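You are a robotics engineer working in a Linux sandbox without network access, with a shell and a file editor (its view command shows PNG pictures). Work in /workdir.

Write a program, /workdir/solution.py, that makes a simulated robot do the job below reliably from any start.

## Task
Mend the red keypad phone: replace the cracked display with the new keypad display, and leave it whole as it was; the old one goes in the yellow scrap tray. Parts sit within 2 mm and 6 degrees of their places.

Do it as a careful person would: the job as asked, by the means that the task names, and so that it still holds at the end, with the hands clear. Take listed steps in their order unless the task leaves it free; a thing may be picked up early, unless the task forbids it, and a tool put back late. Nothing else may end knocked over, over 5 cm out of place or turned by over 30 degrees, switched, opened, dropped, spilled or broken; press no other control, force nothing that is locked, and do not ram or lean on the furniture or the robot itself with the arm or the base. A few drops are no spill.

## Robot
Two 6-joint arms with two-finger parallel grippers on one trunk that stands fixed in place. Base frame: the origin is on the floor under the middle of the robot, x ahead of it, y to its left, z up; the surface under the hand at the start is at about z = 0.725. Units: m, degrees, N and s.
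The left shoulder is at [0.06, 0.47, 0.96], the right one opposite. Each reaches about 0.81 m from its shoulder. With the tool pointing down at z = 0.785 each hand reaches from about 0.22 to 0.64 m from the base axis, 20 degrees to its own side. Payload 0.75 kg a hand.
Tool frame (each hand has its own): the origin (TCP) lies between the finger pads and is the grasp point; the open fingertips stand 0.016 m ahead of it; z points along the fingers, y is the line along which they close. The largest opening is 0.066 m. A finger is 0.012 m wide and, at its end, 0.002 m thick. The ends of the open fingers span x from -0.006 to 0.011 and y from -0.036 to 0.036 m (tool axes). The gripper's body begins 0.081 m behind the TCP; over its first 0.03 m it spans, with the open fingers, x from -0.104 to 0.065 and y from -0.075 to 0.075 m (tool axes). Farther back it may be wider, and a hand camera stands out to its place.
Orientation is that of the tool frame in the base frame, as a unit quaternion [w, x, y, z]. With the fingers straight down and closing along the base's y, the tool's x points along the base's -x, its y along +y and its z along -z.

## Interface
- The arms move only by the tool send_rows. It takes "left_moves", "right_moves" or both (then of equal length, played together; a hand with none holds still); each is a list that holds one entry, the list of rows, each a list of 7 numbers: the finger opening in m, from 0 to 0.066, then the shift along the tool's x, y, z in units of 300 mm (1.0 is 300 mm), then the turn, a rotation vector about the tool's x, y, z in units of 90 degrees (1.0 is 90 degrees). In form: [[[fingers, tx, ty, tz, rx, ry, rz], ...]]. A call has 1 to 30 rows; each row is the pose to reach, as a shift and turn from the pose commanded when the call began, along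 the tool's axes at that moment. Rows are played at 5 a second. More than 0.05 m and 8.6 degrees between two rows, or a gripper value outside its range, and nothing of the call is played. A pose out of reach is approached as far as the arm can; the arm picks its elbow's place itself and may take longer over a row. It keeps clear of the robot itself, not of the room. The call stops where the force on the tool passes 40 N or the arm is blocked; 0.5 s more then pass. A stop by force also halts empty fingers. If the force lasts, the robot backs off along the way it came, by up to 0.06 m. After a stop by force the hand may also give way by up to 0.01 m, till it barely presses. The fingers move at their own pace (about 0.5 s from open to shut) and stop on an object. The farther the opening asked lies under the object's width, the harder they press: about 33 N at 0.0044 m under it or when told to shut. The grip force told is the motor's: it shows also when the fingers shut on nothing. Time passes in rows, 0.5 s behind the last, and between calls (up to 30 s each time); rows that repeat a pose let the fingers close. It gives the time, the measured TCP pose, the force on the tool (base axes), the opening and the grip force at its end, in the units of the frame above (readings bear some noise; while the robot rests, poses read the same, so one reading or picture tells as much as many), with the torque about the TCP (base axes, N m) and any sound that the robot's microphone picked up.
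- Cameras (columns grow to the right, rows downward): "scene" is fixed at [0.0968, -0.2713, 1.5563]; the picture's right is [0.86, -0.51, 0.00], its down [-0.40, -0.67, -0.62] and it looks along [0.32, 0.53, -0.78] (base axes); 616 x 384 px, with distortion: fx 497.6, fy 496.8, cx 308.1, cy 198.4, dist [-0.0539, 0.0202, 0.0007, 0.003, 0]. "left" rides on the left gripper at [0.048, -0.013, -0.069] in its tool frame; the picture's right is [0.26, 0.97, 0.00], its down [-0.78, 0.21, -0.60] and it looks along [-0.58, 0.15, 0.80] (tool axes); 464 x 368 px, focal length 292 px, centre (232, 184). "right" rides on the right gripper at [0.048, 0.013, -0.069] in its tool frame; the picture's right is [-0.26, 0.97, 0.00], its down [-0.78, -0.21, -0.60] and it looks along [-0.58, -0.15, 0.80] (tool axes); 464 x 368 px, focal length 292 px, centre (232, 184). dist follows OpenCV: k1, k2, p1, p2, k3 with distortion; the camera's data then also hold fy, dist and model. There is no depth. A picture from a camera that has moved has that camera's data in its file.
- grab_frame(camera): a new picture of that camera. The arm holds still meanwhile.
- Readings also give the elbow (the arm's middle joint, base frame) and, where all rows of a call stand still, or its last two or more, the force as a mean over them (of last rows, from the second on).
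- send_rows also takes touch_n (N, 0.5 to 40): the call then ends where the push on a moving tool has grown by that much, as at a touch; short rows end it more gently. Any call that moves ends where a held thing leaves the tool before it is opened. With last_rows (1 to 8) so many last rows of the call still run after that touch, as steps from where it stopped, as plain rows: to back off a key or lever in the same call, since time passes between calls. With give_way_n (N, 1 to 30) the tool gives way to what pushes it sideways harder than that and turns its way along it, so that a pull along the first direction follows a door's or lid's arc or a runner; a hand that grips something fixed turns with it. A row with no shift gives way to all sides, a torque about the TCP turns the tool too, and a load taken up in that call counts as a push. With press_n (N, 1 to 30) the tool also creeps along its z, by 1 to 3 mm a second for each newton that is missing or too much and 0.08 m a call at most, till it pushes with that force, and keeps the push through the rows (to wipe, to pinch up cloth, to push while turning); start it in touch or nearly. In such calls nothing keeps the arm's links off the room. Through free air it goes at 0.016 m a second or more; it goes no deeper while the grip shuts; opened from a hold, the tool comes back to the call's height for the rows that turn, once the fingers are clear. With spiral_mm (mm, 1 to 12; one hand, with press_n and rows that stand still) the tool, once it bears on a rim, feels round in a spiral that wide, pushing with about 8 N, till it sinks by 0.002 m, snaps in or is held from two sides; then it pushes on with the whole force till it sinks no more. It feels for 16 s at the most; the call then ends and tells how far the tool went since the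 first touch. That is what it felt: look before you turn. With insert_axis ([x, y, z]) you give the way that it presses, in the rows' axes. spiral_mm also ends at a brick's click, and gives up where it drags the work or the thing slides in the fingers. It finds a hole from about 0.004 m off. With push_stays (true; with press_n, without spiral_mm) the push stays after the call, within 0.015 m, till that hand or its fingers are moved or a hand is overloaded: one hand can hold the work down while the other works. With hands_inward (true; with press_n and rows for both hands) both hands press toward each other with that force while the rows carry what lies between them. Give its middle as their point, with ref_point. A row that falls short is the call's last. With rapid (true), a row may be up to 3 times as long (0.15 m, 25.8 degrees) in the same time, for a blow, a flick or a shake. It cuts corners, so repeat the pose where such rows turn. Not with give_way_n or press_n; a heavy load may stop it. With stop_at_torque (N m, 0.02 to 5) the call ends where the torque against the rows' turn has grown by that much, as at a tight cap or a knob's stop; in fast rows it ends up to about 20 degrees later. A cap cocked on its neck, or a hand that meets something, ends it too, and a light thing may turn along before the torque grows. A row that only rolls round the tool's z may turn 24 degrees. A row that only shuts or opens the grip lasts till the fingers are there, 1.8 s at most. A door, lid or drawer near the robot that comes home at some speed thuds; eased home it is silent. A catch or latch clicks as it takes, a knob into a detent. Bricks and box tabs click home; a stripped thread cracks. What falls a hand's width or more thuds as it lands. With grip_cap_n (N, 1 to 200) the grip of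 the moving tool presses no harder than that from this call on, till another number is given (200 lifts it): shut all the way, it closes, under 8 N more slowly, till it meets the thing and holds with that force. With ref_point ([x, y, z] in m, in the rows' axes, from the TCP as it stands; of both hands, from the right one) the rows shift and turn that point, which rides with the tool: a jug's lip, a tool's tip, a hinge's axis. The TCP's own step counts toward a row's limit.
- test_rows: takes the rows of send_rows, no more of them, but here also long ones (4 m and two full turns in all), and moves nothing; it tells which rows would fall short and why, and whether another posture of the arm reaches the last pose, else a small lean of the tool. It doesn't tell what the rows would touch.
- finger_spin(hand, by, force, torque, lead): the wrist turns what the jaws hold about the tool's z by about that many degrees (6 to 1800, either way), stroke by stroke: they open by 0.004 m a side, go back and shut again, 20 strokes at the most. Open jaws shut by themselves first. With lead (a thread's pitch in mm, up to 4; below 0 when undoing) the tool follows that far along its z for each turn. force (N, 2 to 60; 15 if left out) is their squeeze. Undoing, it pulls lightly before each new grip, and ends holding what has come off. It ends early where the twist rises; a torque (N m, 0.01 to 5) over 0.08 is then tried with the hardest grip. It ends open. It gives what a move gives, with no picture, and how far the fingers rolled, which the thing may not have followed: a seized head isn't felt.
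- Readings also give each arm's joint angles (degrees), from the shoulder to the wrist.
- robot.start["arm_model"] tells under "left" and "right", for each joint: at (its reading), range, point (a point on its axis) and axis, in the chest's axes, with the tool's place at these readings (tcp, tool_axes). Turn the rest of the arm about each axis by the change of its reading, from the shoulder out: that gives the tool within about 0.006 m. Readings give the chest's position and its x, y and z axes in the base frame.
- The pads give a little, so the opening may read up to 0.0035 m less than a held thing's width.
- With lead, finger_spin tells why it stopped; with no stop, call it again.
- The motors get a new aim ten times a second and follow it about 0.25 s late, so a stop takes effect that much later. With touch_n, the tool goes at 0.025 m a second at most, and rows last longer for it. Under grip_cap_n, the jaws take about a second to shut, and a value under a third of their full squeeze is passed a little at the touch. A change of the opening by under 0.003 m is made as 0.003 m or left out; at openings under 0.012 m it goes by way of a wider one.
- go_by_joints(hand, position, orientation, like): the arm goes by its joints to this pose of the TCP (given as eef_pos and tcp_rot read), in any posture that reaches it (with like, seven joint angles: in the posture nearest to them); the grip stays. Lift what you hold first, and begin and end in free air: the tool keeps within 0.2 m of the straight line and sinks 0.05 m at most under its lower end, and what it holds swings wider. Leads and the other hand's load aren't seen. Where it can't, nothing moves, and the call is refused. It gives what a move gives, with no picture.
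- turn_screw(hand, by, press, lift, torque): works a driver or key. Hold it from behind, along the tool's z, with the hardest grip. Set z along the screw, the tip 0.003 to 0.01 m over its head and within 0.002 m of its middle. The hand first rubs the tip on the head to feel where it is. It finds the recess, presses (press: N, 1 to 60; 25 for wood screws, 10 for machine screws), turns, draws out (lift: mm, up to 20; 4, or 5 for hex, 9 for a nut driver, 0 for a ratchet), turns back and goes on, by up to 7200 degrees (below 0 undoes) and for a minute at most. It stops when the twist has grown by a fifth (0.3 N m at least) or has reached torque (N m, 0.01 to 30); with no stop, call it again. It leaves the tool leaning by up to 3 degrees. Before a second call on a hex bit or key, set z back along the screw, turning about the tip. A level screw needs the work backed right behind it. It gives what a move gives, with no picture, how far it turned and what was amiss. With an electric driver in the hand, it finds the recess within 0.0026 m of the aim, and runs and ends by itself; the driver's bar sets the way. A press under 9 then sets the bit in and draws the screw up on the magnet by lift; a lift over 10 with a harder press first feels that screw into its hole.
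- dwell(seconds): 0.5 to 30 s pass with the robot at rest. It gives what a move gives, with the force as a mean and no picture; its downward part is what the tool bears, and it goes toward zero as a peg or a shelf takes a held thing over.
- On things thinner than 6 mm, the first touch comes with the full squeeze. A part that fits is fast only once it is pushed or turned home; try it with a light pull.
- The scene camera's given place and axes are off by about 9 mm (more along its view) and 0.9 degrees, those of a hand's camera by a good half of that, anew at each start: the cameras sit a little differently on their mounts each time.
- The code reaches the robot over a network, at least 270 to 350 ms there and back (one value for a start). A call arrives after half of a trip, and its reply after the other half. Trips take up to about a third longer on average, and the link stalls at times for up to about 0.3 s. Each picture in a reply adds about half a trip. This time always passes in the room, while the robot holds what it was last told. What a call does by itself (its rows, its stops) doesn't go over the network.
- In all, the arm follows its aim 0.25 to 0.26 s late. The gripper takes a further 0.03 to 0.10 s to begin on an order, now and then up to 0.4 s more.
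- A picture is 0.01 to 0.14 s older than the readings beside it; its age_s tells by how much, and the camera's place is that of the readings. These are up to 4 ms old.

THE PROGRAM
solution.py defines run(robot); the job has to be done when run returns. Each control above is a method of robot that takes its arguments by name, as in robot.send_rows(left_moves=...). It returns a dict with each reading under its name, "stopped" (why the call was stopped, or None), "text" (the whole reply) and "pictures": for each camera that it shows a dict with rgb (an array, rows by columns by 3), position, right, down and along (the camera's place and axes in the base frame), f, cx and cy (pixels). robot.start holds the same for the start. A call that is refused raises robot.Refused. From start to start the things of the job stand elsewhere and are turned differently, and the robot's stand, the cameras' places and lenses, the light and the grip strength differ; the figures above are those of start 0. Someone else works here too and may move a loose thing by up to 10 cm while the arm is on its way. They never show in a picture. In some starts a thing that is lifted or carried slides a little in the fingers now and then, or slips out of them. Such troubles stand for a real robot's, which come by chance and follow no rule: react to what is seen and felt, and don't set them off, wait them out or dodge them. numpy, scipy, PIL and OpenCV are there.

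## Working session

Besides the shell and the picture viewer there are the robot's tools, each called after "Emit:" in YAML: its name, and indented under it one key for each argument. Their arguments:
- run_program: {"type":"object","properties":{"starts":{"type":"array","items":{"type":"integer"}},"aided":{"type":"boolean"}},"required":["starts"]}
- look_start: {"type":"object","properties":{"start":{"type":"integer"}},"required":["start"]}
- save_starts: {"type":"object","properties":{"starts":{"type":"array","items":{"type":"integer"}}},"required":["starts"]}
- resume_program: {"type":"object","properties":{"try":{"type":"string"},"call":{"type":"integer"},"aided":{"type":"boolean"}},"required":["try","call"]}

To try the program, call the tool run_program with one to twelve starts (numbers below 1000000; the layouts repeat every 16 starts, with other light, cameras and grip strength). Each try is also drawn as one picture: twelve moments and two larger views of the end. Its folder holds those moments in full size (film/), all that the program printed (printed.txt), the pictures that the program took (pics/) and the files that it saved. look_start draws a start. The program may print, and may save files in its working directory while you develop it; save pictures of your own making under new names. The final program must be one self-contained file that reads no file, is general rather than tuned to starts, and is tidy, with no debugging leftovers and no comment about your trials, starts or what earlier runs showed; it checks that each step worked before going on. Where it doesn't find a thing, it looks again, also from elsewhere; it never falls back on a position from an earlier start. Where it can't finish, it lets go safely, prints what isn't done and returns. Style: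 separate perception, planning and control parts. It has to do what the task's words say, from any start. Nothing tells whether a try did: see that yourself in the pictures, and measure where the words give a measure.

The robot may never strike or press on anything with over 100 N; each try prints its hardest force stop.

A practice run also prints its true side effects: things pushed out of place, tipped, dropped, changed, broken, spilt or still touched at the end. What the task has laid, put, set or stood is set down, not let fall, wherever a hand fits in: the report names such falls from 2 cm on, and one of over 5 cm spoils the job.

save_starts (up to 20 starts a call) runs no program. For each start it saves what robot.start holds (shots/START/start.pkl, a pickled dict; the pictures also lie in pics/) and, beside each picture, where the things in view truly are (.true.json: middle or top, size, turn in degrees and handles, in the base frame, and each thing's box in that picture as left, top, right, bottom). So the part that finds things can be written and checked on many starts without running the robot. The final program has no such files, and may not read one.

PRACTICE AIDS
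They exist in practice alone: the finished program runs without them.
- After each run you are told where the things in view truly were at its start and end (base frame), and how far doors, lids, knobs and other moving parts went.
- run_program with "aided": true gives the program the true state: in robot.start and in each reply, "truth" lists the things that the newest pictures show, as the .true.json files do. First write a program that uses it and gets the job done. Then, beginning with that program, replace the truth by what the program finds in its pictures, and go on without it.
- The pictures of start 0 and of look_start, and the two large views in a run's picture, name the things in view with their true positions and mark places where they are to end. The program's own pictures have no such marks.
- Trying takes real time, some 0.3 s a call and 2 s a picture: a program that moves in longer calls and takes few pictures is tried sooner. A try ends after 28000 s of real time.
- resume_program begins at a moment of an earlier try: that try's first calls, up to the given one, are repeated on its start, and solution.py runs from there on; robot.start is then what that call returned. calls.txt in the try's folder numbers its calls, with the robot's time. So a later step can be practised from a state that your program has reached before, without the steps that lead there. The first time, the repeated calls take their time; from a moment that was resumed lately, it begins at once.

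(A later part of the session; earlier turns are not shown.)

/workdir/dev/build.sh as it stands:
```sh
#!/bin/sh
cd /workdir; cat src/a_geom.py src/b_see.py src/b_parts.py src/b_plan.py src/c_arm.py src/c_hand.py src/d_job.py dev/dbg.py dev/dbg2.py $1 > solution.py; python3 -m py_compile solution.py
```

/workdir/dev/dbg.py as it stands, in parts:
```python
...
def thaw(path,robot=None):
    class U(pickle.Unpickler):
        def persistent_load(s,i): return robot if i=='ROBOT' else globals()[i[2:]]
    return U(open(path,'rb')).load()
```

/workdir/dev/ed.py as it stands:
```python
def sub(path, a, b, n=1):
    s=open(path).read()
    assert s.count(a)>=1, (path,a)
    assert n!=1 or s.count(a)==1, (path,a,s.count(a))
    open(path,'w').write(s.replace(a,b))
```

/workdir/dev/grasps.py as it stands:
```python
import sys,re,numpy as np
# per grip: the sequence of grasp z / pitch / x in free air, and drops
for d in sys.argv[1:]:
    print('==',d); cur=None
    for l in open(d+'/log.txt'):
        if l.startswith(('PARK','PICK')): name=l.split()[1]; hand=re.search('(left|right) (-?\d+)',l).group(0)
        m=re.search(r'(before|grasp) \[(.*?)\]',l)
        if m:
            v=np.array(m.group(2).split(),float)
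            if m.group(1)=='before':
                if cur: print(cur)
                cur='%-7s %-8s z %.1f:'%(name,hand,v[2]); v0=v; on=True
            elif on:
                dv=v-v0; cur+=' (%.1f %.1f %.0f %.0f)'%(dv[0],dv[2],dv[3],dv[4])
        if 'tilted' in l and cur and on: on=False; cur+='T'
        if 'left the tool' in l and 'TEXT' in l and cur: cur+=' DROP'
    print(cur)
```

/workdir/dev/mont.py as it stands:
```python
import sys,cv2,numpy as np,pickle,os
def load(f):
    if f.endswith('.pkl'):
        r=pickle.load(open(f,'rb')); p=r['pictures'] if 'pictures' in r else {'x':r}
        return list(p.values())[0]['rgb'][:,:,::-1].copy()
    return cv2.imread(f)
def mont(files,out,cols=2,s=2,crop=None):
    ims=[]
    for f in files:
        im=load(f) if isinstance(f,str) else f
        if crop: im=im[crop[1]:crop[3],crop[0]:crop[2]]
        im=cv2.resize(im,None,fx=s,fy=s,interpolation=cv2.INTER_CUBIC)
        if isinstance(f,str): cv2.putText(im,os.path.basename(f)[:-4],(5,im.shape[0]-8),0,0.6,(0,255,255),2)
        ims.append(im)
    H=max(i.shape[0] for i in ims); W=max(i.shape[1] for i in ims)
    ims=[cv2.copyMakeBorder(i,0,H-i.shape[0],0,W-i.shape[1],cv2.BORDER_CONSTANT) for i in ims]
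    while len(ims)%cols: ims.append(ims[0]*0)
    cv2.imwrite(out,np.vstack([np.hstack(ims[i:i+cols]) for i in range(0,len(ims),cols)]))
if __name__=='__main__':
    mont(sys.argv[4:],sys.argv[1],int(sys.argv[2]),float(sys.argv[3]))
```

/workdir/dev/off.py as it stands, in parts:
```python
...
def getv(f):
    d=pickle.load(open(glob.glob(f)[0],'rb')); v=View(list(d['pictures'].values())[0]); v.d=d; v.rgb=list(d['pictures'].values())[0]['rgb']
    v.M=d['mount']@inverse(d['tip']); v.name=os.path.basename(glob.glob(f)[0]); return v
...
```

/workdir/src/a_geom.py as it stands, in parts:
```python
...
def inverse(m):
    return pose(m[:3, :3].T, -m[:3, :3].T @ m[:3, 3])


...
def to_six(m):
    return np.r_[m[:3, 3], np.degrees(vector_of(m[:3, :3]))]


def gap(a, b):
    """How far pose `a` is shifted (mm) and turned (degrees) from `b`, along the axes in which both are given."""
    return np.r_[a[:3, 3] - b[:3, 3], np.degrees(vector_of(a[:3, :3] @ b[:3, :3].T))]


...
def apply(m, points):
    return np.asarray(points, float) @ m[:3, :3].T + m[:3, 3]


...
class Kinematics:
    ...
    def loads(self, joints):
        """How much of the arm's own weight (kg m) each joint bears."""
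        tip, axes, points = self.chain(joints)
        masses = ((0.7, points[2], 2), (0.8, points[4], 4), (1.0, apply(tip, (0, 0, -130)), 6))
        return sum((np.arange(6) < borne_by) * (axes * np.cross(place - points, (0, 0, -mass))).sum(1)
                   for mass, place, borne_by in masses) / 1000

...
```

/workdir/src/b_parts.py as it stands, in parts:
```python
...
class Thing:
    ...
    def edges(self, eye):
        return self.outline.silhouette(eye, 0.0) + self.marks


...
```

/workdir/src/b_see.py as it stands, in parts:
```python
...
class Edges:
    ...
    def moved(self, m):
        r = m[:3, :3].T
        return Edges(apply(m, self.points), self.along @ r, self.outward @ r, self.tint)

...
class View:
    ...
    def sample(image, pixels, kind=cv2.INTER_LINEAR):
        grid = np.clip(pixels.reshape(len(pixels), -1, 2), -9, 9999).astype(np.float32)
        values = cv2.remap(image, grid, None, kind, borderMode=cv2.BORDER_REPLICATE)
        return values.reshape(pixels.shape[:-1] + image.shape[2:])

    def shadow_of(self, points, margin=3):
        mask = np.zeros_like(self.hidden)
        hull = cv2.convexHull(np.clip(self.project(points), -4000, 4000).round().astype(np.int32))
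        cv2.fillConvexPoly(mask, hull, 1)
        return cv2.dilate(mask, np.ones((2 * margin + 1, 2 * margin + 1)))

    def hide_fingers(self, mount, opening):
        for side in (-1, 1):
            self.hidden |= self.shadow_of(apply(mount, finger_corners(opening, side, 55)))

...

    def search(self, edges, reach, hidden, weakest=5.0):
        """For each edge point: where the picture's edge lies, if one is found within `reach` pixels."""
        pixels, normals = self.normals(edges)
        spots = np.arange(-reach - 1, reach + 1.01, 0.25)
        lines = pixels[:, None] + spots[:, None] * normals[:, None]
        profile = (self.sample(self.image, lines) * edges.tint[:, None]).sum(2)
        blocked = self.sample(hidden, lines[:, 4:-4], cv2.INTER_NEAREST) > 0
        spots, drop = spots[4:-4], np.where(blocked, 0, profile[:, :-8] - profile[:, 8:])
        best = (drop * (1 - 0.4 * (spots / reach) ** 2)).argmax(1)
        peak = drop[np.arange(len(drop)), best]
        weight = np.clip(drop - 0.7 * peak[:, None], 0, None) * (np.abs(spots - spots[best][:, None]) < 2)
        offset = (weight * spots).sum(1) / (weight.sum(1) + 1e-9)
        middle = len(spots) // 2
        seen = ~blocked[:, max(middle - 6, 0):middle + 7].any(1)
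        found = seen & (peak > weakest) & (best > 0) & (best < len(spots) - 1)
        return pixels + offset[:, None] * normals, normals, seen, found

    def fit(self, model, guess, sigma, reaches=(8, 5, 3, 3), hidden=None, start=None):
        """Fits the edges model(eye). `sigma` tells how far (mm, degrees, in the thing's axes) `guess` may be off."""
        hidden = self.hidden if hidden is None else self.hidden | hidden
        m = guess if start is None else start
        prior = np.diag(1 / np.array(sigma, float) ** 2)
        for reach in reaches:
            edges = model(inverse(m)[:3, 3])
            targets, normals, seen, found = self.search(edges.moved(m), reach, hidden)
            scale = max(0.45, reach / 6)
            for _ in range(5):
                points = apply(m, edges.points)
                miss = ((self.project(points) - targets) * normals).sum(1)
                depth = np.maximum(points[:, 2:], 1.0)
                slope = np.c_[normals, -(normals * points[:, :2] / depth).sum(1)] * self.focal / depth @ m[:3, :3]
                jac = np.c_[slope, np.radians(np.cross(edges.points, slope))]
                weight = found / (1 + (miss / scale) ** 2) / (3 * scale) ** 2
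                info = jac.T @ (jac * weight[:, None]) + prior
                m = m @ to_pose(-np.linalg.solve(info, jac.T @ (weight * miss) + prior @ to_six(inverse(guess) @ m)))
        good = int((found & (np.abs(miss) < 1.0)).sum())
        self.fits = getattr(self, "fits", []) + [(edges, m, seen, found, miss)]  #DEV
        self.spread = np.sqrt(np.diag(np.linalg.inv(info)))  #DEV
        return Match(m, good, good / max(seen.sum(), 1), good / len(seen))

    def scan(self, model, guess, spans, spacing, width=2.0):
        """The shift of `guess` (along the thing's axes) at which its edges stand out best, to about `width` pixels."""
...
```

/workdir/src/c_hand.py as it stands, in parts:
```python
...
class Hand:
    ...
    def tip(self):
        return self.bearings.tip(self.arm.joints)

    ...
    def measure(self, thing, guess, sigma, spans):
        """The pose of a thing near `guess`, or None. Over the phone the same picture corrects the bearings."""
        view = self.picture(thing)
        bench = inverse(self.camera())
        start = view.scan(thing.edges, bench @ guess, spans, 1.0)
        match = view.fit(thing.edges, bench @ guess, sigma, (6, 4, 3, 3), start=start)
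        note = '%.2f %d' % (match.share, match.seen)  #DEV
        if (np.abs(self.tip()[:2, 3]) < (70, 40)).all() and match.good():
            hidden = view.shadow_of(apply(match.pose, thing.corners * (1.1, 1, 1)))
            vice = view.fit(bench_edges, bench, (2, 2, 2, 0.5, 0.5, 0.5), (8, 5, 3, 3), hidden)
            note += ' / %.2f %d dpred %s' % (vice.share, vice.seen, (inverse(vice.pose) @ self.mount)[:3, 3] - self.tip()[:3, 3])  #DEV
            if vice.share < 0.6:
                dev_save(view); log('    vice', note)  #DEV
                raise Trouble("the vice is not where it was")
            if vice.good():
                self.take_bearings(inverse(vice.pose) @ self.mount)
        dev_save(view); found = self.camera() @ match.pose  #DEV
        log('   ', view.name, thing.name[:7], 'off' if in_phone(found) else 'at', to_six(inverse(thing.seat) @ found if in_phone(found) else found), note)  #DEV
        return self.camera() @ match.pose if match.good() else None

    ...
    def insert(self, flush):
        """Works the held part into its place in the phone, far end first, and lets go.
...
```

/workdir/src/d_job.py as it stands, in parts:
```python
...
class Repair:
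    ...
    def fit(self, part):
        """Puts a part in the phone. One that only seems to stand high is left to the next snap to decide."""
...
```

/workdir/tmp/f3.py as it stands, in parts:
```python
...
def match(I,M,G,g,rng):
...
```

```bash
cd /workdir; ls runs/057_start8/*.jpg | tr '\n' ' '; python3 dev/mont.py tmp/m.png 2 0.8 runs/057_start8/v013.jpg runs/057_start8/v016.jpg
```

```text
runs/057_start8/v001.jpg runs/057_start8/v002.jpg runs/057_start8/v003.jpg runs/057_start8/v004.jpg runs/057_start8/v005.jpg runs/057_start8/v006.jpg runs/057_start8/v007.jpg runs/057_start8/v008.jpg runs/057_start8/v009.jpg runs/057_start8/v010.jpg runs/057_start8/v011.jpg runs/057_start8/v012.jpg runs/057_start8/v013.jpg runs/057_start8/v014.jpg runs/057_start8/v015.jpg runs/057_start8/v016.jpg runs/057_start8/v017.jpg runs/057_start8/v018.jpg runs/057_start8/v019.jpg runs/057_start8/v020.jpg runs/057_start8/v021.jpg runs/057_start8/v022.jpg runs/057_start8/v023.jpg runs/057_start8/v024.jpg runs/057_start8/v025.jpg runs/057_start8/v026.jpg runs/057_start8/v027.jpg runs/057_start8/v028.jpg 
```

View /workdir/tmp/m.png

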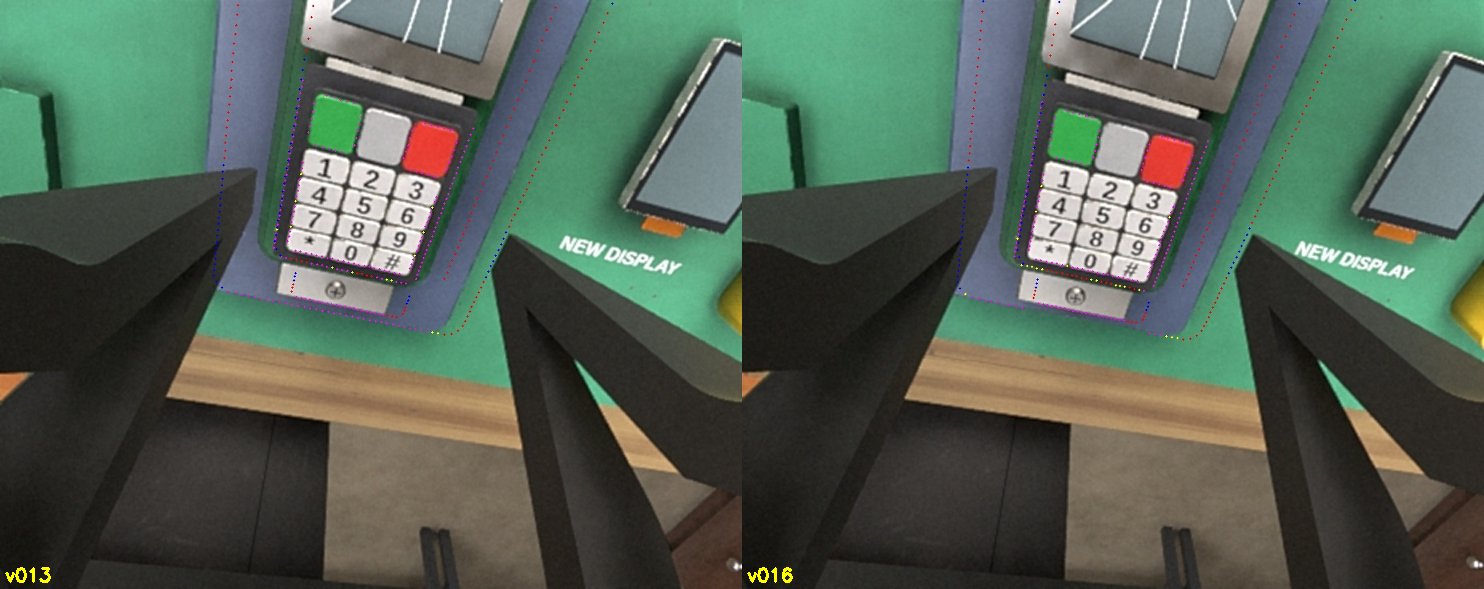

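```bash
cd /workdir; cat > tmp/p2.py <<'EOF'
import sys; sys.path.insert(0,'/workdir/dev')
exec(open('/workdir/dev/off.py').read())
for n in (6,7,8,9,13,14,15,16,17,18,19):
    v=getv('runs/057_start8/v%03d.pkl'%n); v.hide_fingers(v.d['mount'],v.d['opening'])
    t0=time.time(); s=v.scan(bench_edges,v.M,(10,10,0),1.0); t1=time.time()-t0
    m=v.fit(bench_edges,v.M,(4,4,3,1,1,1),(8,5,3,3),start=s)
    print(n,to_six(v.d['tip']).round(),gap(inverse(m.pose)@v.d['mount'],v.d['tip']),'%.2f %d'%(m.share,m.seen),'%.2fs'%t1)
EOF
python3 tmp/p2.py; python3 - <<'EOF'
import os,sys
os.chdir('/workdir/tmp')
for f in ('a_geom','b_see','b_parts','b_plan','c_arm','c_hand','d_job'): exec(open('../src/%s.py'%f).read())
exec(open('../dev/dbg.py').read())
os.chdir('/workdir')
for k in (3,4,6):
  J,_,_,_=thaw('runs/057_start8/s%d.state'%k); h=J.hands[0]
  print(h.bearings.values, h.arm.joints, h.arm.kin.loads(h.arm.joints))
for q,t in h.bearings.sightings: print(q,h.arm.kin.loads(q))
EOF
```

```text
6 [  7.  -1. 121. 177.   1.  31.] [-3.83  9.21 -4.36 -0.26 -0.22 -1.41] 0.16 60 0.02s
7 [   2.    1.   47. -178.    0.  -23.] [ 0.11  0.16 -0.04 -0.2   0.07 -0.02] 0.60 159 0.02s
8 [  1.  -1.  41. 178.   0.  24.] [-0.01  0.1  -0.04 -0.14  0.03 -0.01] 0.60 152 0.02s
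9 [ -0.  -1.  31. 178.   0.  23.] [ 0.12  0.02 -0.03 -0.05  0.07 -0.02] 0.58 139 0.02s
13 [-30.   0.  46. 180.  -0.   5.] [ 1.3  -3.84  0.39 -1.39 -0.08  0.26] 1.00 202 0.02s
14 [  6.  -1. 118. 176.  -8.  31.] [ 0.63  0.38 -0.38 -0.18  0.08  0.25] 1.00 385 0.02s
15 [-25.  -1. 142. 176. -10.  31.] [ 0.07 -2.55  0.24  0.26  0.18  0.05] 1.00 306 0.02s
16 [-27.   1.  47. 180.  -0.   5.] [ 1.14 -4.32  0.69 -1.6  -0.11  0.13] 1.00 189 0.02s
17 [  7.  -2. 118. 176. -10.  31.] [ 0.04  0.35  0.12  0.16 -0.16  0.06] 1.00 389 0.02s
18 [-23.   1. 141. 176.  -8.  31.] [-0.38 -3.21 -0.22 -0.05  0.17 -0.09] 1.00 310 0.02s
19 [ -28.    3.   47. -180.   -1.   -9.] [ 0.51 -4.29  0.64 -1.27  0.08  0.06] 1.00 211 0.02s
[ 0.    0.05  0.21 -0.17  1.54 -1.81 -2.12 11.61  1.28 -0.06  0.23 -1.23] [  55.36   35.53   99.44  -20.22   37.75 -102.5 ] [0.   0.95 0.4  0.01 0.01 0.  ]
[ 0.    0.05  0.21 -0.17  1.54 -1.81 -2.12 11.61  1.28 -0.06  0.23 -1.23] [  62.18   54.38   54.12   -2.6    68.41 -110.22] [0.   1.21 0.52 0.01 0.01 0.  ]
[ 0.04  0.07  0.06 -0.55  1.82 -1.35 -1.72 11.91  2.06  0.07 -0.01 -1.03] [  62.87   53.2    56.46   -5.54   66.46 -108.02] [0.   1.21 0.52 0.01 0.01 0.  ]
[  63.5    55.53   56.37  -15.14   61.54 -103.13] [0.   1.22 0.51 0.02 0.01 0.  ]
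[  64.33   46.35   58.03  -19.1    65.62 -109.08] [0.   1.19 0.54 0.03 0.01 0.  ]
```

```bash
cd /workdir; python3 - <<'EOF'
import sys; sys.path.insert(0,'dev')
from ed import sub
sub('src/c_hand.py','''            hidden = view.shadow_of(apply(match.pose, thing.corners * (1.1, 1, 1)))
            vice = view.fit(bench_edges, bench, (2, 2, 2, 0.5, 0.5, 0.5), (8, 5, 3, 3), hidden)
''','''            view.hidden |= view.shadow_of(apply(match.pose, thing.corners * (1.1, 1, 1)))
            vice = view.fit(bench_edges, bench, (2, 2, 2, 0.5, 0.5, 0.5))
            if vice.share < 0.8:
                vice = view.fit(bench_edges, bench, (4, 4, 3, 1, 1, 1), start=view.scan(bench_edges, bench, (9, 9, 0), 1.0))
''')
sub('src/b_see.py','''reaches=(8, 5, 3, 3), hidden=None, start=None):''','''reaches=(8, 5, 3, 3), start=None):''')
sub('src/b_see.py','''        hidden = self.hidden if hidden is None else self.hidden | hidden
''','')
sub('src/b_see.py','''self.search(edges.moved(m), reach, hidden)''','''self.search(edges.moved(m), reach)''')
sub('src/b_see.py','''    def search(self, edges, reach, hidden, weakest=5.0):''','''    def search(self, edges, reach, weakest=5.0):''')
sub('src/b_see.py','''blocked = self.sample(hidden, lines''','''blocked = self.sample(self.hidden, lines''')
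EOF
grep -n "colours" src/*.py; dev/build.sh dev/m0.py; grep -c "TROUBLE" runs/057*/log.txt;  grep -h "tilted" runs/05[67]*/log.txt | wc -l; grep -h "released" runs/05[67]*/log.txt | wc -l; python3 dev/grasps.py runs/056* runs/057* | tail -40
```

```text
src/b_see.py:224:    def colours(self, points):
src/b_see.py:225:        """The colours at those of the points (camera frame) that are in sight."""
runs/057_start11/log.txt:0
runs/057_start12/log.txt:0
runs/057_start14/log.txt:0
runs/057_start15/log.txt:0
runs/057_start3/log.txt:0
runs/057_start5/log.txt:0
runs/057_start7/log.txt:0
runs/057_start8/log.txt:6
44
44
keypad  left 9   z 3.1: (1.1 0.2 0 -0) (1.0 0.2 -0 -0) (1.1 0.2 -0 -1) (1.0 0.1 -0 -1) (1.0 0.0 -0 -0)T
cover   left 9   z 3.2: (-0.6 -0.2 -0 0) (-0.7 -0.0 0 0) (-0.6 -0.2 -0 0) (-0.6 -0.1 -0 0) (-0.6 -0.2 -0 1)T
== runs/057_start15
cover   left 9   z 3.5: (-0.5 -0.5 0 0) (-0.6 -0.5 0 -0)
keypad  left 9   z 2.6: (0.3 0.2 -1 0) (0.3 0.4 -0 0)
bezel   left 15  z 2.4: (1.3 0.9 0 -1) (1.3 0.9 0 -0)
cracked left 30  z 5.1: (-0.1 -0.6 0 1) (0.0 -0.3 0 4)
new     left 30  z 4.4: (-0.4 -0.6 -1 -0) (-0.4 -0.7 -1 -1) (-0.4 -0.5 -1 0) (-0.4 -0.7 -1 0) (-0.4 -0.5 -1 1)T
bezel   left 15  z 1.9: (1.2 -0.2 1 -1) (1.2 -0.1 0 -1) (1.2 0.2 1 -1) (1.2 0.1 1 -1) (1.4 -0.5 0 2)T
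keypad  left 9   z 3.2: (0.1 0.1 0 -0) (0.1 -0.0 -0 -1) (0.0 -0.1 -0 -0) (-0.1 -0.5 -1 0) (-0.0 -0.3 -1 1)T
cover   left 9   z 3.0: (-0.8 0.0 0 0) (-0.7 0.2 1 0) (-0.7 0.2 0 0) (-0.7 0.1 0 0) (-0.8 0.0 0 1)T
== runs/057_start3
cover   left 9   z 3.3: (0.5 0.2 0 -0) (0.4 0.2 0 -0)
keypad  left 3   z 2.1: (-0.3 0.0 -0 0) (-0.3 0.1 -0 0)
bezel   left 9   z 2.1: (0.1 -0.2 -0 0) (0.1 -0.6 0 1)
cracked left -3  z 2.8: (-0.9 0.1 0 0) (-0.9 0.1 0 0)
new     left 9   z 3.1: (-0.0 -0.1 -0 0) (-0.1 -0.2 -0 0) (-0.0 -0.2 -0 0) (-0.1 -0.3 -0 0) (-0.1 -0.3 -0 0)T
bezel   left 9   z 1.8: (-0.2 -0.8 -0 0) (-0.2 -0.5 -0 -0) (-0.2 -0.6 -0 0) (-0.2 -0.7 0 0) (-0.2 -0.6 -0 0)T
keypad  left 3   z 2.7: (0.8 -0.1 -0 -0) (0.8 -0.1 0 -0) (0.9 -0.1 -0 -1) (0.8 -0.1 -0 -0) (0.8 -0.1 0 1)T
cover   left 9   z 3.2: (0.9 0.1 -0 -0) (1.0 0.2 -0 -0) (1.0 0.2 -0 -0) (1.0 0.1 -0 -0) (1.0 0.1 -0 0)T
== runs/057_start5
cover   left 9   z 3.5: (0.2 0.7 0 -0) (0.1 0.7 -0 -1)
keypad  left 0   z 1.7: (-0.4 -0.0 -0 -0) (-0.4 0.2 0 0)
bezel   left 9   z 1.6: (0.9 0.6 -0 -1) (0.8 -0.0 -0 0)
cracked left 15  z 3.2: (-0.1 0.0 0 0) (-0.1 -0.1 -0 1)
new     left 9   z 2.6: (0.7 0.2 -0 -0) (0.6 0.1 -0 -0) (0.6 0.1 -0 -0) (0.6 0.1 -0 0) (0.6 0.1 -0 0)T
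bezel   left 9   z 1.9: (-0.4 -0.4 1 -0) (-0.4 -0.6 0 0) (-0.4 -0.4 0 -0) (-0.4 -0.3 0 -0) (0.0 -0.8 0 2)T
keypad  left 0   z 1.9: (-0.4 -0.2 -0 -0) (-0.4 -0.2 0 0) (-0.4 -0.4 0 -0) (-0.4 -0.4 0 -0) (-0.4 -0.4 0 0)T
cover   left 9   z 3.1: (-0.3 0.0 0 0) (-0.3 0.1 0 0) (-0.3 0.1 0 0) (-0.3 0.1 0 0) (-0.2 0.1 0 1)T
== runs/057_start7
cover   left 9   z 3.3: (-0.3 0.0 0 -0) (0.0 0.1 0 -0)
keypad  left 6   z 2.6: (-0.7 -0.1 -0 -0) (-0.7 0.0 -0 0)
bezel   left 9   z 2.1: (0.2 0.4 -0 0) (0.3 0.3 0 0)
cracked left 9   z 2.8: (0.5 -0.0 -0 -0) (0.6 0.1 -0 -0)
new     left 9   z 3.1: (0.9 -0.2 1 -0) (0.9 -0.3 1 -0) (0.8 -0.3 1 0) (0.8 -0.4 1 0) (0.7 -0.6 0 2)T
bezel   left 9   z 2.0: (0.1 -0.5 0 0) (0.1 -0.3 -0 -0) (0.1 -0.3 -0 -0) (0.1 -0.2 -0 -0) (0.5 -0.4 0 1)T
keypad  left 6   z 2.6: (0.3 -0.1 -0 -0) (0.3 -0.1 0 -0) (0.4 -0.0 0 -1) (0.3 -0.1 0 -0) (0.3 -0.2 0 -0)T
cover   left 9   z 3.5: (0.8 0.1 -0 -0) (0.9 0.2 -0 0) (0.9 0.2 -0 0) (0.9 0.1 -0 -0) (0.9 0.1 -0 0)T
== runs/057_start8
cover   left 15  z 4.0: (-0.3 0.4 0 0) (-0.4 0.5 0 0)/workdir/dev/grasps.py:6: SyntaxWarning: invalid escape sequence '\d'
  if l.startswith(('PARK','PICK')): name=l.split()[1]; hand=re.search('(left|right) (-?\d+)',l).group(0)
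```

Emit:
run_program:
  starts: [24,25,20,26,29,18,17,22]

```text
start 24: the program ran to its end; ended at 500 s after 329 calls; force stops 0; side effects: none; picture: runs/058_start24/film.png
truly, at the start (base frame, m): new keypad display middle [0.367, -0.125, 0.738], turned -90.0 degrees; grey keypad middle [0.342, -0.03, 0.763], turned -90.0 degrees; keypad phone body middle [0.37, -0.03, 0.753], turned -90.0 degrees; steel display bezel middle [0.391, -0.03, 0.76], turned -90.0 degrees; red front cover middle [0.37, -0.03, 0.76], turned -90.0 degrees; cracked display middle [0.391, -0.03, 0.758], turned -90.0 degrees; scrap top [0.37, -0.21, 0.733], turned -90.0 degrees; phone vice middle [0.37, -0.03, 0.742], turned -90.0 degrees; green repair mat middle [0.37, -0.03, 0.73], turned -90.0 degrees; spare battery middle [0.55, 0.065, 0.727], turned -84.0 degrees; spare battery middle [0.562, -0.02, 0.727], turned -93.0 degrees; charger switch middle [0.525, -0.35, 0.747], turned to -12.0 degrees (shut -12.0, open 12.0); yellow scrap tray middle [0.37, -0.21, 0.74], turned -90.0 degrees; spare battery middle [0.574, -0.105, 0.727], turned -88.0 degrees; battery charger middle [0.57, -0.32, 0.737], turned -90.0 degrees; red screwdriver middle [0.57, -0.187, 0.732], turned -86.0 degrees
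truly, at the end (base frame, m): new keypad display middle [0.391, -0.03, 0.758], turned -90.0 degrees; grey keypad middle [0.342, -0.03, 0.763], turned -90.0 degrees; keypad phone body middle [0.37, -0.03, 0.753], turned -90.0 degrees; steel display bezel middle [0.392, -0.03, 0.76], turned -89.0 degrees; red front cover middle [0.37, -0.03, 0.76], turned -90.0 degrees; cracked display middle [0.372, -0.206, 0.735], turned -174.0 degrees; scrap top [0.37, -0.21, 0.733], turned -90.0 degrees; yellow scrap tray middle [0.37, -0.21, 0.74], turned -90.0 degrees; charger switch middle [0.525, -0.35, 0.747], turned to -12.0 degrees (shut -12.0, open 12.0); battery charger middle [0.57, -0.32, 0.737], turned -90.0 degrees; stand rest middle [0.653, 0.392, 0.764], turned to 0.0 degrees (shut -15.0, open 30.0); red screwdriver middle [0.57, -0.187, 0.732], turned -86.0 degrees; cleaning brush middle [0.63, 0.475, 0.735], turned -136.0 degrees; green circuit board middle [0.656, 0.459, 0.726], turned -103.0 degrees; phone stand middle [0.672, 0.38, 0.74], turned -152.0 degrees; black cover plate middle [0.638, 0.538, 0.726], turned -111.0 degrees
truly, parts that move: charger switch turns from -12 (shut) to 12 (open) degrees: -12 at the start, -12 to -12 on the way, -12 at the end; stand rest turns from -15 (shut) to 30 (open) degrees: 0 at the start, 0 to 0 on the way, 0 at the end

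start 25: the program ran to its end; ended at 562 s after 406 calls; force stops 0; side effects: none; picture: runs/058_start25/film.png
truly, at the start (base frame, m): new keypad display middle [0.467, -0.125, 0.738], turned -90.0 degrees; grey keypad middle [0.442, -0.03, 0.763], turned -90.0 degrees; keypad phone body middle [0.47, -0.03, 0.753], turned -90.0 degrees; steel display bezel middle [0.491, -0.03, 0.76], turned -90.0 degrees; red front cover middle [0.47, -0.03, 0.76], turned -90.0 degrees; cracked display middle [0.491, -0.03, 0.758], turned -90.0 degrees; scrap top [0.47, -0.21, 0.733], turned -90.0 degrees; phone vice middle [0.47, -0.03, 0.742], turned -90.0 degrees; green repair mat middle [0.47, -0.03, 0.73], turned -90.0 degrees; yellow scrap tray middle [0.47, -0.21, 0.74], turned -90.0 degrees; spare battery middle [0.65, 0.065, 0.727], turned -84.0 degrees; spare battery middle [0.662, -0.02, 0.727], turned -93.0 degrees; charger switch middle [0.625, -0.35, 0.747], turned to -12.0 degrees (shut -12.0, open 12.0); spare battery middle [0.674, -0.105, 0.727], turned -88.0 degrees; red screwdriver middle [0.67, -0.187, 0.732], turned -86.0 degrees; battery charger middle [0.67, -0.32, 0.737], turned -90.0 degrees
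truly, at the end (base frame, m): new keypad display middle [0.491, -0.029, 0.758], turned -90.0 degrees; grey keypad middle [0.442, -0.03, 0.763], turned -90.0 degrees; steel display bezel middle [0.491, -0.03, 0.76], turned -90.0 degrees; red front cover middle [0.47, -0.03, 0.76], turned -90.0 degrees; cracked display middle [0.471, -0.207, 0.735], turned -174.0 degrees; scrap top [0.47, -0.21, 0.733], turned -90.0 degrees; yellow scrap tray middle [0.47, -0.21, 0.74], turned -90.0 degrees; charger switch middle [0.625, -0.35, 0.747], turned to -12.0 degrees (shut -12.0, open 12.0); battery charger middle [0.67, -0.32, 0.737], turned -90.0 degrees; phone vice middle [0.47, -0.03, 0.742], turned -90.0 degrees; red screwdriver middle [0.67, -0.187, 0.732], turned -86.0 degrees
truly, parts that move: charger switch turns from -12 (shut) to 12 (open) degrees: -12 at the start, -12 to -12 on the way, -12 at the end; stand rest turns from -15 (shut) to 30 (open) degrees: 0 at the start, 0 to 0 on the way, 0 at the end

start 20: the program ran to its end; ended at 457 s after 324 calls; force stops 0; side effects: none; picture: runs/058_start20/film.png
truly, at the start (base frame, m): new keypad display middle [0.317, -0.075, 0.738], turned -90.0 degrees; grey keypad middle [0.292, 0.02, 0.763], turned -90.0 degrees; keypad phone body middle [0.32, 0.02, 0.753], turned -90.0 degrees; steel display bezel middle [0.341, 0.02, 0.76], turned -90.0 degrees; red front cover middle [0.32, 0.02, 0.76], turned -90.0 degrees; cracked display middle [0.341, 0.02, 0.758], turned -90.0 degrees; scrap top [0.332, -0.166, 0.733], turned -81.0 degrees; charger switch middle [0.475, -0.3, 0.747], turned to -12.0 degrees (shut -12.0, open 12.0); yellow scrap tray middle [0.332, -0.166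, 0.74], turned -81.0 degrees; battery charger middle [0.52, -0.27, 0.737], turned -90.0 degrees; red screwdriver middle [0.52, -0.137, 0.732], turned -86.0 degrees; phone vice middle [0.32, 0.02, 0.742], turned -90.0 degrees; green repair mat middle [0.32, 0.02, 0.73], turned -90.0 degrees; spare battery middle [0.5, 0.115, 0.727], turned -84.0 degrees; spare battery middle [0.524, -0.055, 0.727], turned -88.0 degrees; spare battery middle [0.512, 0.03, 0.727], turned -93.0 degrees
truly, at the end (base frame, m): new keypad display middle [0.341, 0.02, 0.758], turned -90.0 degrees; grey keypad middle [0.292, 0.02, 0.763], turned -90.0 degrees; keypad phone body middle [0.32, 0.02, 0.753], turned -90.0 degrees; steel display bezel middle [0.341, 0.02, 0.76], turned -90.0 degrees; red front cover middle [0.32, 0.02, 0.76], turned -90.0 degrees; cracked display middle [0.332, -0.162, 0.735], turned -177.0 degrees; scrap top [0.332, -0.166, 0.733], turned -80.0 degrees; charger switch middle [0.475, -0.3, 0.747], turned to -12.0 degrees (shut -12.0, open 12.0); battery charger middle [0.52, -0.27, 0.737], turned -90.0 degrees; yellow scrap tray middle [0.332, -0.166, 0.74], turned -80.0 degrees; stand rest middle [0.603, 0.442, 0.764], turned to 0.0 degrees (shut -15.0, open 30.0); heat knob middle [0.513, -0.607, 0.761], turned to 0.0 degrees (shut 0.0, open 120.0); cleaning brush middle [0.58, 0.525, 0.735], turned -136.0 degrees; phone stand middle [0.622, 0.43, 0.74], turned -152.0 degrees; red screwdriver middle [0.52, -0.137, 0.732], turned -86.0 degrees; green circuit board middle [0.606, 0.509, 0.726], turned -103.0 degrees
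truly, parts that move: charger switch turns from -12 (shut) to 12 (open) degrees: -12 at the start, -12 to -12 on the way, -12 at the end; heat knob turns from 0 (shut) to 120 (open) degrees: 0 at the start, 0 to 0 on the way, 0 at the end; stand rest turns from -15 (shut) to 30 (open) degrees: 0 at the start, 0 to 0 on the way, 0 at the end

start 26: the program ran to its end; ended at 535 s after 368 calls; force stops 0; side effects: none; picture: runs/058_start26/film.png
truly, at the start (base frame, m): new keypad display middle [0.517, 0.025, 0.738], turned -90.0 degrees; grey keypad middle [0.492, 0.12, 0.763], turned -90.0 degrees; keypad phone body middle [0.52, 0.12, 0.753], turned -90.0 degrees; steel display bezel middle [0.541, 0.12, 0.76], turned -90.0 degrees; red front cover middle [0.52, 0.12, 0.76], turned -90.0 degrees; cracked display middle [0.541, 0.12, 0.758], turned -90.0 degrees; scrap top [0.52, -0.06, 0.733], turned -90.0 degrees; yellow scrap tray middle [0.52, -0.06, 0.74], turned -90.0 degrees; phone vice middle [0.52, 0.12, 0.742], turned -90.0 degrees; green repair mat middle [0.52, 0.12, 0.73], turned -90.0 degrees; charger switch middle [0.675, -0.2, 0.747], turned to -12.0 degrees (shut -12.0, open 12.0)
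truly, at the end (base frame, m): new keypad display middle [0.542, 0.12, 0.758], turned -90.0 degrees; grey keypad middle [0.492, 0.12, 0.763], turned -91.0 degrees; keypad phone body middle [0.52, 0.12, 0.753], turned -90.0 degrees; steel display bezel middle [0.542, 0.12, 0.76], turned -91.0 degrees; red front cover middle [0.52, 0.12, 0.76], turned -90.0 degrees; phone vice middle [0.52, 0.12, 0.742], turned -90.0 degrees; green repair mat middle [0.52, 0.12, 0.73], turned -90.0 degrees; yellow scrap tray middle [0.52, -0.06, 0.74], turned -90.0 degrees
truly, parts that move: charger switch turns from -12 (shut) to 12 (open) degrees: -12 at the start, -12 to -12 on the way, -12 at the end; stand rest turns from -15 (shut) to 30 (open) degrees: 0 at the start, 0 to 0 on the way, 0 at the end

start 29: the program ran to its end; ended at 504 s after 345 calls; force stops 0; side effects: none; picture: runs/058_start29/film.png
truly, at the start (base frame, m): new keypad display middle [0.417, -0.125, 0.738], turned -90.0 degrees; grey keypad middle [0.392, -0.03, 0.763], turned -90.0 degrees; keypad phone body middle [0.42, -0.03, 0.753], turned -90.0 degrees; red front cover middle [0.42, -0.03, 0.76], turned -90.0 degrees; cracked display middle [0.441, -0.03, 0.758], turned -90.0 degrees; scrap top [0.331, -0.156, 0.733], turned -179.0 degrees; phone vice middle [0.42, -0.03, 0.742], turned -90.0 degrees; yellow scrap tray middle [0.331, -0.156, 0.74], turned -179.0 degrees; green repair mat middle [0.42, -0.03, 0.73], turned -90.0 degrees; charger switch middle [0.575, -0.35, 0.747], turned to -12.0 degrees (shut -12.0, open 12.0); red screwdriver middle [0.62, -0.187, 0.732], turned -86.0 degrees; spare battery middle [0.6, 0.065, 0.727], turned -84.0 degrees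; battery charger middle [0.62, -0.32, 0.737], turned -90.0 degrees; spare battery middle [0.612, -0.02, 0.727], turned -93.0 degrees; spare battery middle [0.624, -0.105, 0.727], turned -88.0 degrees
truly, at the end (base frame, m): new keypad display middle [0.441, -0.03, 0.758], turned -90.0 degrees; grey keypad middle [0.392, -0.03, 0.763], turned -90.0 degrees; keypad phone body middle [0.42, -0.03, 0.753], turned -90.0 degrees; red front cover middle [0.42, -0.03, 0.76], turned -91.0 degrees; cracked display middle [0.332, -0.152, 0.735], turned -179.0 degrees; scrap top [0.331, -0.156, 0.733], turned -179.0 degrees; charger switch middle [0.575, -0.35, 0.747], turned to -12.0 degrees (shut -12.0, open 12.0); yellow scrap tray middle [0.331, -0.156, 0.74], turned -179.0 degrees; battery charger middle [0.62, -0.32, 0.737], turned -90.0 degrees; red screwdriver middle [0.62, -0.187, 0.732], turned -86.0 degrees; stand rest middle [0.703, 0.392, 0.764], turned to 0.0 degrees (shut -15.0, open 30.0); phone vice middle [0.42, -0.03, 0.742], turned -90.0 degrees; cleaning brush middle [0.68, 0.475, 0.735], turned -136.0 degrees; green repair mat middle [0.42, -0.03, 0.73], turned -90.0 degrees
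truly, parts that move: charger switch turns from -12 (shut) to 12 (open) degrees: -12 at the start, -12 to -12 on the way, -12 at the end; stand rest turns from -15 (shut) to 30 (open) degrees: 0 at the start, 0 to 0 on the way, 0 at the end
trouble: the cover is not where it was expected

start 18: the program ran to its end; ended at 446 s after 316 calls; force stops 0; side effects: none; picture: runs/058_start18/film.png
truly, at the start (base frame, m): new keypad display middle [0.367, -0.075, 0.738], turned -90.0 degrees; grey keypad middle [0.343, 0.02, 0.763], turned -90.0 degrees; keypad phone body middle [0.37, 0.02, 0.753], turned -90.0 degrees; steel display bezel middle [0.392, 0.02, 0.76], turned -90.0 degrees; red front cover middle [0.37, 0.02, 0.76], turned -90.0 degrees; cracked display middle [0.392, 0.02, 0.758], turned -90.0 degrees; scrap top [0.37, -0.16, 0.733], turned -90.0 degrees; phone vice middle [0.37, 0.02, 0.742], turned -90.0 degrees; green repair mat middle [0.37, 0.02, 0.73], turned -90.0 degrees; yellow scrap tray middle [0.37, -0.16, 0.74], turned -90.0 degrees; spare battery middle [0.55, 0.115, 0.727], turned -84.0 degrees; spare battery middle [0.562, 0.03, 0.727], turned -93.0 degrees; red screwdriver middle [0.57, -0.137, 0.732], turned -86.0 degrees; charger switch middle [0.525, -0.3, 0.747], turned to -12.0 degrees (shut -12.0, open 12.0); spare battery middle [0.574, -0.055, 0.727], turned -88.0 degrees; battery charger middle [0.57, -0.27, 0.737], turned -90.0 degrees
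truly, at the end (base frame, m): new keypad display middle [0.391, 0.02, 0.758], turned -90.0 degrees; grey keypad middle [0.342, 0.02, 0.763], turned -90.0 degrees; keypad phone body middle [0.37, 0.02, 0.753], turned -90.0 degrees; steel display bezel middle [0.391, 0.02, 0.76], turned -91.0 degrees; red front cover middle [0.37, 0.02, 0.76], turned -90.0 degrees; cracked display middle [0.37, -0.158, 0.735], turned -174.0 degrees; scrap top [0.37, -0.16, 0.733], turned -90.0 degrees; charger switch middle [0.525, -0.3, 0.747], turned to -12.0 degrees (shut -12.0, open 12.0); yellow scrap tray middle [0.37, -0.16, 0.74], turned -90.0 degrees; battery charger middle [0.57, -0.27, 0.737], turned -90.0 degrees; stand rest middle [0.653, 0.442, 0.764], turned to 0.0 degrees (shut -15.0, open 30.0); red screwdriver middle [0.57, -0.137, 0.732], turned -86.0 degrees; cleaning brush middle [0.63, 0.525, 0.735], turned -136.0 degrees; phone stand middle [0.672, 0.43, 0.74], turned -152.0 degrees; spare battery middle [0.55, 0.115, 0.727], turned -84.0 degrees; green circuit board middle [0.656, 0.509, 0.726], turned -103.0 degrees
truly, parts that move: charger switch turns from -12 (shut) to 12 (open) degrees: -12 at the start, -12 to -12 on the way, -12 at the end; stand rest turns from -15 (shut) to 30 (open) degrees: 0 at the start, 0 to 0 on the way, 0 at the end

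start 17: the program ran to its end; ended at 479 s after 314 calls; force stops 0; side effects: none; picture: runs/058_start17/film.png
truly, at the start (base frame, m): new keypad display middle [0.467, -0.025, 0.738], turned -90.0 degrees; grey keypad middle [0.443, 0.07, 0.763], turned -90.0 degrees; keypad phone body middle [0.47, 0.07, 0.753], turned -90.0 degrees; steel display bezel middle [0.492, 0.07, 0.76], turned -90.0 degrees; red front cover middle [0.47, 0.07, 0.76], turned -90.0 degrees; cracked display middle [0.492, 0.07, 0.758], turned -90.0 degrees; scrap top [0.47, -0.11, 0.733], turned -90.0 degrees; phone vice middle [0.47, 0.07, 0.742], turned -90.0 degrees; green repair mat middle [0.47, 0.07, 0.73], turned -90.0 degrees; yellow scrap tray middle [0.47, -0.11, 0.74], turned -90.0 degrees
truly, at the end (base frame, m): new keypad display middle [0.491, 0.07, 0.758], turned -90.0 degrees; grey keypad middle [0.442, 0.07, 0.763], turned -90.0 degrees; keypad phone body middle [0.47, 0.07, 0.753], turned -90.0 degrees; steel display bezel middle [0.491, 0.07, 0.76], turned -90.0 degrees; red front cover middle [0.47, 0.07, 0.76], turned -90.0 degrees; cracked display middle [0.474, -0.114, 0.735], turned -138.0 degrees; scrap top [0.47, -0.11, 0.733], turned -90.0 degrees; yellow scrap tray middle [0.47, -0.11, 0.74], turned -90.0 degrees; charger switch middle [0.625, -0.25, 0.747], turned to -12.0 degrees (shut -12.0, open 12.0); phone vice middle [0.47, 0.07, 0.742], turned -90.0 degrees; green repair mat middle [0.47, 0.07, 0.73], turned -90.0 degrees; heat knob middle [0.663, -0.557, 0.761], turned to 0.0 degrees (shut 0.0, open 120.0); battery charger middle [0.67, -0.22, 0.737], turned -90.0 degrees
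truly, parts that move: charger switch turns from -12 (shut) to 12 (open) degrees: -12 at the start, -12 to -12 on the way, -12 at the end; heat knob turns from 0 (shut) to 120 (open) degrees: 0 at the start, 0 to 0 on the way, 0 at the end; stand rest turns from -15 (shut) to 30 (open) degrees: 0 at the start, 0 to 0 on the way, 0 at the end

start 22: the program ran to its end; ended at 286 s after 208 calls; force stops 0; side effects: none; picture: runs/058_start22/film.png
truly, at the start (base frame, m): new keypad display middle [0.417, -0.025, 0.738], turned -90.0 degrees; grey keypad middle [0.393, 0.07, 0.763], turned -90.0 degrees; keypad phone body middle [0.42, 0.07, 0.753], turned -90.0 degrees; steel display bezel middle [0.442, 0.07, 0.76], turned -90.0 degrees; red front cover middle [0.42, 0.07, 0.76], turned -90.0 degrees; cracked display middle [0.442, 0.07, 0.758], turned -90.0 degrees; scrap top [0.325, -0.052, 0.733], turned 5.0 degrees; yellow scrap tray middle [0.325, -0.052, 0.74], turned 5.0 degrees; phone vice middle [0.42, 0.07, 0.742], turned -90.0 degrees; green repair mat middle [0.42, 0.07, 0.73], turned -90.0 degrees; spare battery middle [0.6, 0.165, 0.727], turned -84.0 degrees; spare battery middle [0.612, 0.08, 0.727], turned -93.0 degrees; red screwdriver middle [0.62, -0.087, 0.732], turned -86.0 degrees; charger switch middle [0.575, -0.25, 0.747], turned to -12.0 degrees (shut -12.0, open 12.0); spare battery middle [0.624, -0.005, 0.727], turned -88.0 degrees; battery charger middle [0.62, -0.22, 0.737], turned -90.0 degrees
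truly, at the end (base frame, m): new keypad display middle [0.417, -0.025, 0.738], turned -90.0 degrees; white key board middle [0.424, 0.142, 0.732], turned -89.0 degrees; grey keypad middle [0.423, 0.142, 0.736], turned -88.0 degrees; keypad phone body middle [0.413, 0.08, 0.753], turned -87.0 degrees; steel display bezel middle [0.435, 0.08, 0.759], turned -87.0 degrees; red front cover middle [0.424, 0.212, 0.733], turned -90.0 degrees; cracked display middle [0.435, 0.081, 0.758], turned -87.0 degrees; charger switch middle [0.575, -0.25, 0.747], turned to -12.0 degrees (shut -12.0, open 12.0); phone vice middle [0.413, 0.08, 0.742], turned -87.0 degrees; heat knob middle [0.613, -0.557, 0.761], turned to 0.0 degrees (shut 0.0, open 120.0); green repair mat middle [0.42, 0.07, 0.73], turned -90.0 degrees; battery charger middle [0.62, -0.22, 0.737], turned -90.0 degrees; yellow scrap tray middle [0.325, -0.052, 0.74], turned 5.0 degrees; spare battery middle [0.6, 0.165, 0.727], turned -84.0 degrees; stand rest middle [0.703, 0.492, 0.764], turned to 0.0 degrees (shut -15.0, open 30.0)
truly, parts that move: charger switch turns from -12 (shut) to 12 (open) degrees: -12 at the start, -12 to -12 on the way, -12 at the end; stand rest turns from -15 (shut) to 30 (open) degrees: 0 at the start, 0 to 0 on the way, 0 at the end; heat knob turns from 0 (shut) to 120 (open) degrees: 0 at the start, 0 to 0 on the way, 0 at the end
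trouble: the fingers do not hold the bezel
trouble: the bezel does not come off
trouble: the bezel does not come off
trouble: the bezel does not come off
trouble: a move ended early (stopped in row 3 (left hand): the held thing left the tool; the commanded pose is now the measured one)
trouble: the bezel does not come off
not done: take off the bezel
not done: lay the cracked display in the scrap tray
not done: fit the new display
not done: fit the bezel
not done: fit the keypad with the key board
not done: fit the cover
```

```bash
cd /workdir; awk '/STEP 4 /,/STEP 7 /' runs/058_start22/log.txt | cut -c1-150 | head -64
```

```text
STEP 4 take_off bezel call 72 t 97.4
        rise [-0.64  1.5  -0.65  0.39  0.2  -0.16]
PARK bezel left 9 [  0. 203.] cost 8.1 left spare [76, 225, 76, 68] clear [113, 91, 113, 118]
        travel [-2.04 -1.76  0.96 -0.14 -0.01  0.02]
    v017 bezel off [ 0.95  0.04  0.82  0.3  -0.15  0.03] 0.91 225 / 0.99 236 dpred [ 0.8  -0.32  0.49]
        settle 0 [-0.54  0.46 -0.47  0.31  0.11  0.03]
    v018 bezel off [1.08 0.06 0.67 0.57 0.05 0.01] 0.90 221 / 0.98 225 dpred [-0.27 -0.29  0.05]
        settle 0 [-0.98  1.09  0.35  0.03  0.19 -0.09]
    v019 bezel off [1.13 0.07 0.59 0.67 0.13 0.04] 0.87 215 / 0.98 222 dpred [0.34 0.03 0.03]
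        before [-0.69  1.14  2.2  -0.59 -9.07 -0.01]
TROUBLE the fingers do not hold the bezel
STEP 5 take_off bezel call 85 t 117.2
        rise [-0.95  0.43  0.26  0.13  0.21  0.04]
USE left
        travel [-0.49 -2.45 -0.53 -0.34 -0.01 -0.21]
   bench [ 1.32 -0.9   0.67  0.28 -0.08 -0.08] 0.98 363 [140, 140, 356, 356, 356]
        travel [0.06 2.94 0.13 0.1  0.15 0.15]
   spot v021 bezel [(array([  30.,  139.,    6.,   -1.,   -0., -180.]), '0.66 0.34'), (array([24., -1., 30., -0.,  0., -0.]), '0.93 0.93'), (array([24
PARK bezel left 9 [  0. 203.] cost 8.1 left spare [75, 226, 76, 69] clear [113, 90, 113, 118]
        travel [-0.57  2.4   1.11  0.25 -0.09  0.13]
    v022 bezel off [ 0.82 -0.91  0.52  0.73 -0.05 -0.06] 0.88 217 / 0.96 240 dpred [ 0.69 -0.68  0.31]
        settle 0 [-1.12  0.18 -0.51  0.23  0.08 -0.18]
    v023 bezel off [ 1.13 -0.96  0.47  0.74  0.07 -0.01] 0.89 220 / 0.98 225 dpred [ 0.19 -0.18  0.2 ]
        settle 0 [-0.38  1.74 -0.66  0.27  0.31  0.18]
        settle 1 [-0.5  -0.59 -0.23 -0.07 -0.03 -0.08]
    v024 bezel off [ 1.   -0.95  0.42  0.94  0.11 -0.03] 0.90 221 / 0.97 218 dpred [-0.04 -0.01 -0.32]
        before [-0.4  -0.58  1.26 -0.9  -9.12  0.01]
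        lift [-1.66  2.48  0.52  0.45  0.68  0.28] [ 5.4 -5.8 -7.2]
        rise [ 0.61 -1.28 -0.3  -0.31 -0.23 -0.35]
TROUBLE the bezel does not come off
STEP 6 take_off bezel call 110 t 152.1
USE left
        travel [-0.4  -2.79  0.21 -0.36  0.01 -0.17]
   bench [-0.74  1.72  0.26  0.4  -0.19  0.63] 1.00 375 [139, 139, 374, 374, 374]
        travel [ 2.11  1.54 -0.46 -0.02  0.23  0.19]
   spot v026 bezel [(array([25., -1., 30., -0.,  0., -0.]), '0.94 0.94'), (array([ 33., 136.,   6.,   1.,   0., 180.]), '0.65 0.37'), (array([25., -1.
PARK bezel left 9 [  0. 203.] cost 8.1 left spare [77, 230, 78, 71] clear [112, 85, 111, 116]
        travel [-0.89  1.77  0.5   0.06  0.32 -0.  ]
    v027 bezel off [ 0.91 -0.92  0.49  0.73  0.09 -0.05] 0.89 219 / 0.96 241 dpred [ 0.9  -1.48  0.79]
        settle 0 [-0.57  0.43 -0.53  0.16  0.04 -0.11]
    v028 bezel off [ 1.11 -0.95  0.51  0.97  0.19  0.01] 0.89 220 / 0.97 227 dpred [-0.01 -0.29  0.1 ]
        settle 0 [ 0.06  0.34 -0.51  0.15  0.02 -0.34]
        settle 1 [-0.9   0.9  -0.55  0.34  0.36  0.37]
        settle 2 [-0.46 -0.16  0.68 -0.12  0.03  0.21]
        settle 3 [ 0.34 -0.95  0.49 -0.21 -0.08 -0.14]
        settle 4 [ 0.2  -0.11  0.31 -0.11 -0.2  -0.02]
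    v029 bezel off [ 1.04 -0.96  0.38  0.92  0.21 -0.02] 0.91 223 / 0.98 225 dpred [ 0.02 -0.14 -0.23]
        before [ 0.28 -0.2   1.98 -1.05 -9.5   0.16]
        lift [-1.61  2.99  0.32  0.69  0.78  0.41] [ 6.3 -7.6 -7.1]
        rise [-0.58  0.19 -0.44  0.    0.1   0.14]
TROUBLE the bezel does not come off
STEP 7 take_off bezel call 142 t 193.7
```

```bash
cd /workdir; sed -n 78,90p runs/058_start22/calls.txt | cut -c1-200; python3 - <<'EOF'
import os,sys
os.chdir('/workdir/tmp')
for f in ('a_geom','b_see','b_parts','b_plan','c_arm','c_hand','d_job'): exec(open('../src/%s.py'%f).read())
exec(open('../dev/dbg.py').read())
os.chdir('/workdir')
J,_,_,_=thaw('runs/058_start22/s5.state'); h=J.hands[0]
print(h.arm.reply['text']); print(to_six(h.tip()), to_six(inverse(h.grasp)))
EOF
python3 dev/mont.py tmp/m.png 2 0.8 runs/058_start22/v019.jpg runs/058_start22/v024.jpg
```

```text
78 106.4 s go_by_joints
79 106.7 s grab_frame
80 108.3 s send_rows
81 109.3 s go_by_joints
82 110.3 s go_by_joints
83 110.6 s grab_frame
84 115.8 s send_rows
85 117.2 s send_rows
86 118.8 s send_rows
87 120.8 s send_rows
88 122.8 s send_rows
89 123.1 s grab_frame
90 125.2 s send_rows
time_s: 117.2
left_eef_pos: [0.4408, 0.0721, 0.778]
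left_tcp_rot: [0.005, 0.997, -0.012, 0.073]
left_ft_force: [0.1, -0.3, 0.4]
left_mean force: [0.06, 0.01, -0.13]
left_moment: [0.0, 0.05, -0.01]
left_opening: 0.0
left_grip_force: 25.4
left_joint angles: [48.4, 48.3, 0.0, 69.3, -7.0, 56.4, -129.4]
left_elbow: [0.235, 0.2731, 1.115]
right_eef_pos: [0.3414, -0.3768, 0.9907]
right_tcp_rot: [-0.01, -0.001, 1.0, -0.003]
right_ft_force: [-0.5, 0.9, 0.6]
right_mean force: [-0.02, 0.28, -0.06]
right_moment: [-0.01, 0.02, -0.02]
right_opening: 0.066
right_grip_force: 0.1
right_joint angles: [18.4, -9.3, 0.0, 113.8, 0.0, 76.7, 18.2]
right_elbow: [0.07, -0.467, 1.2661]
left joints allow a turn about the tool's z of: [40.0, -300.0]
chest position: [0.0, -0.0001, 0.9601]
chest axes: [[1.0, 0.0, 0.0], [0.0, 1.0, 0.0], [0.0, 0.0, 1.0]]
[ 27.43   0.84  34.35 179.37   0.32  14.56] [ -0.69   1.14   2.2  178.85  -0.02  14.18]
```

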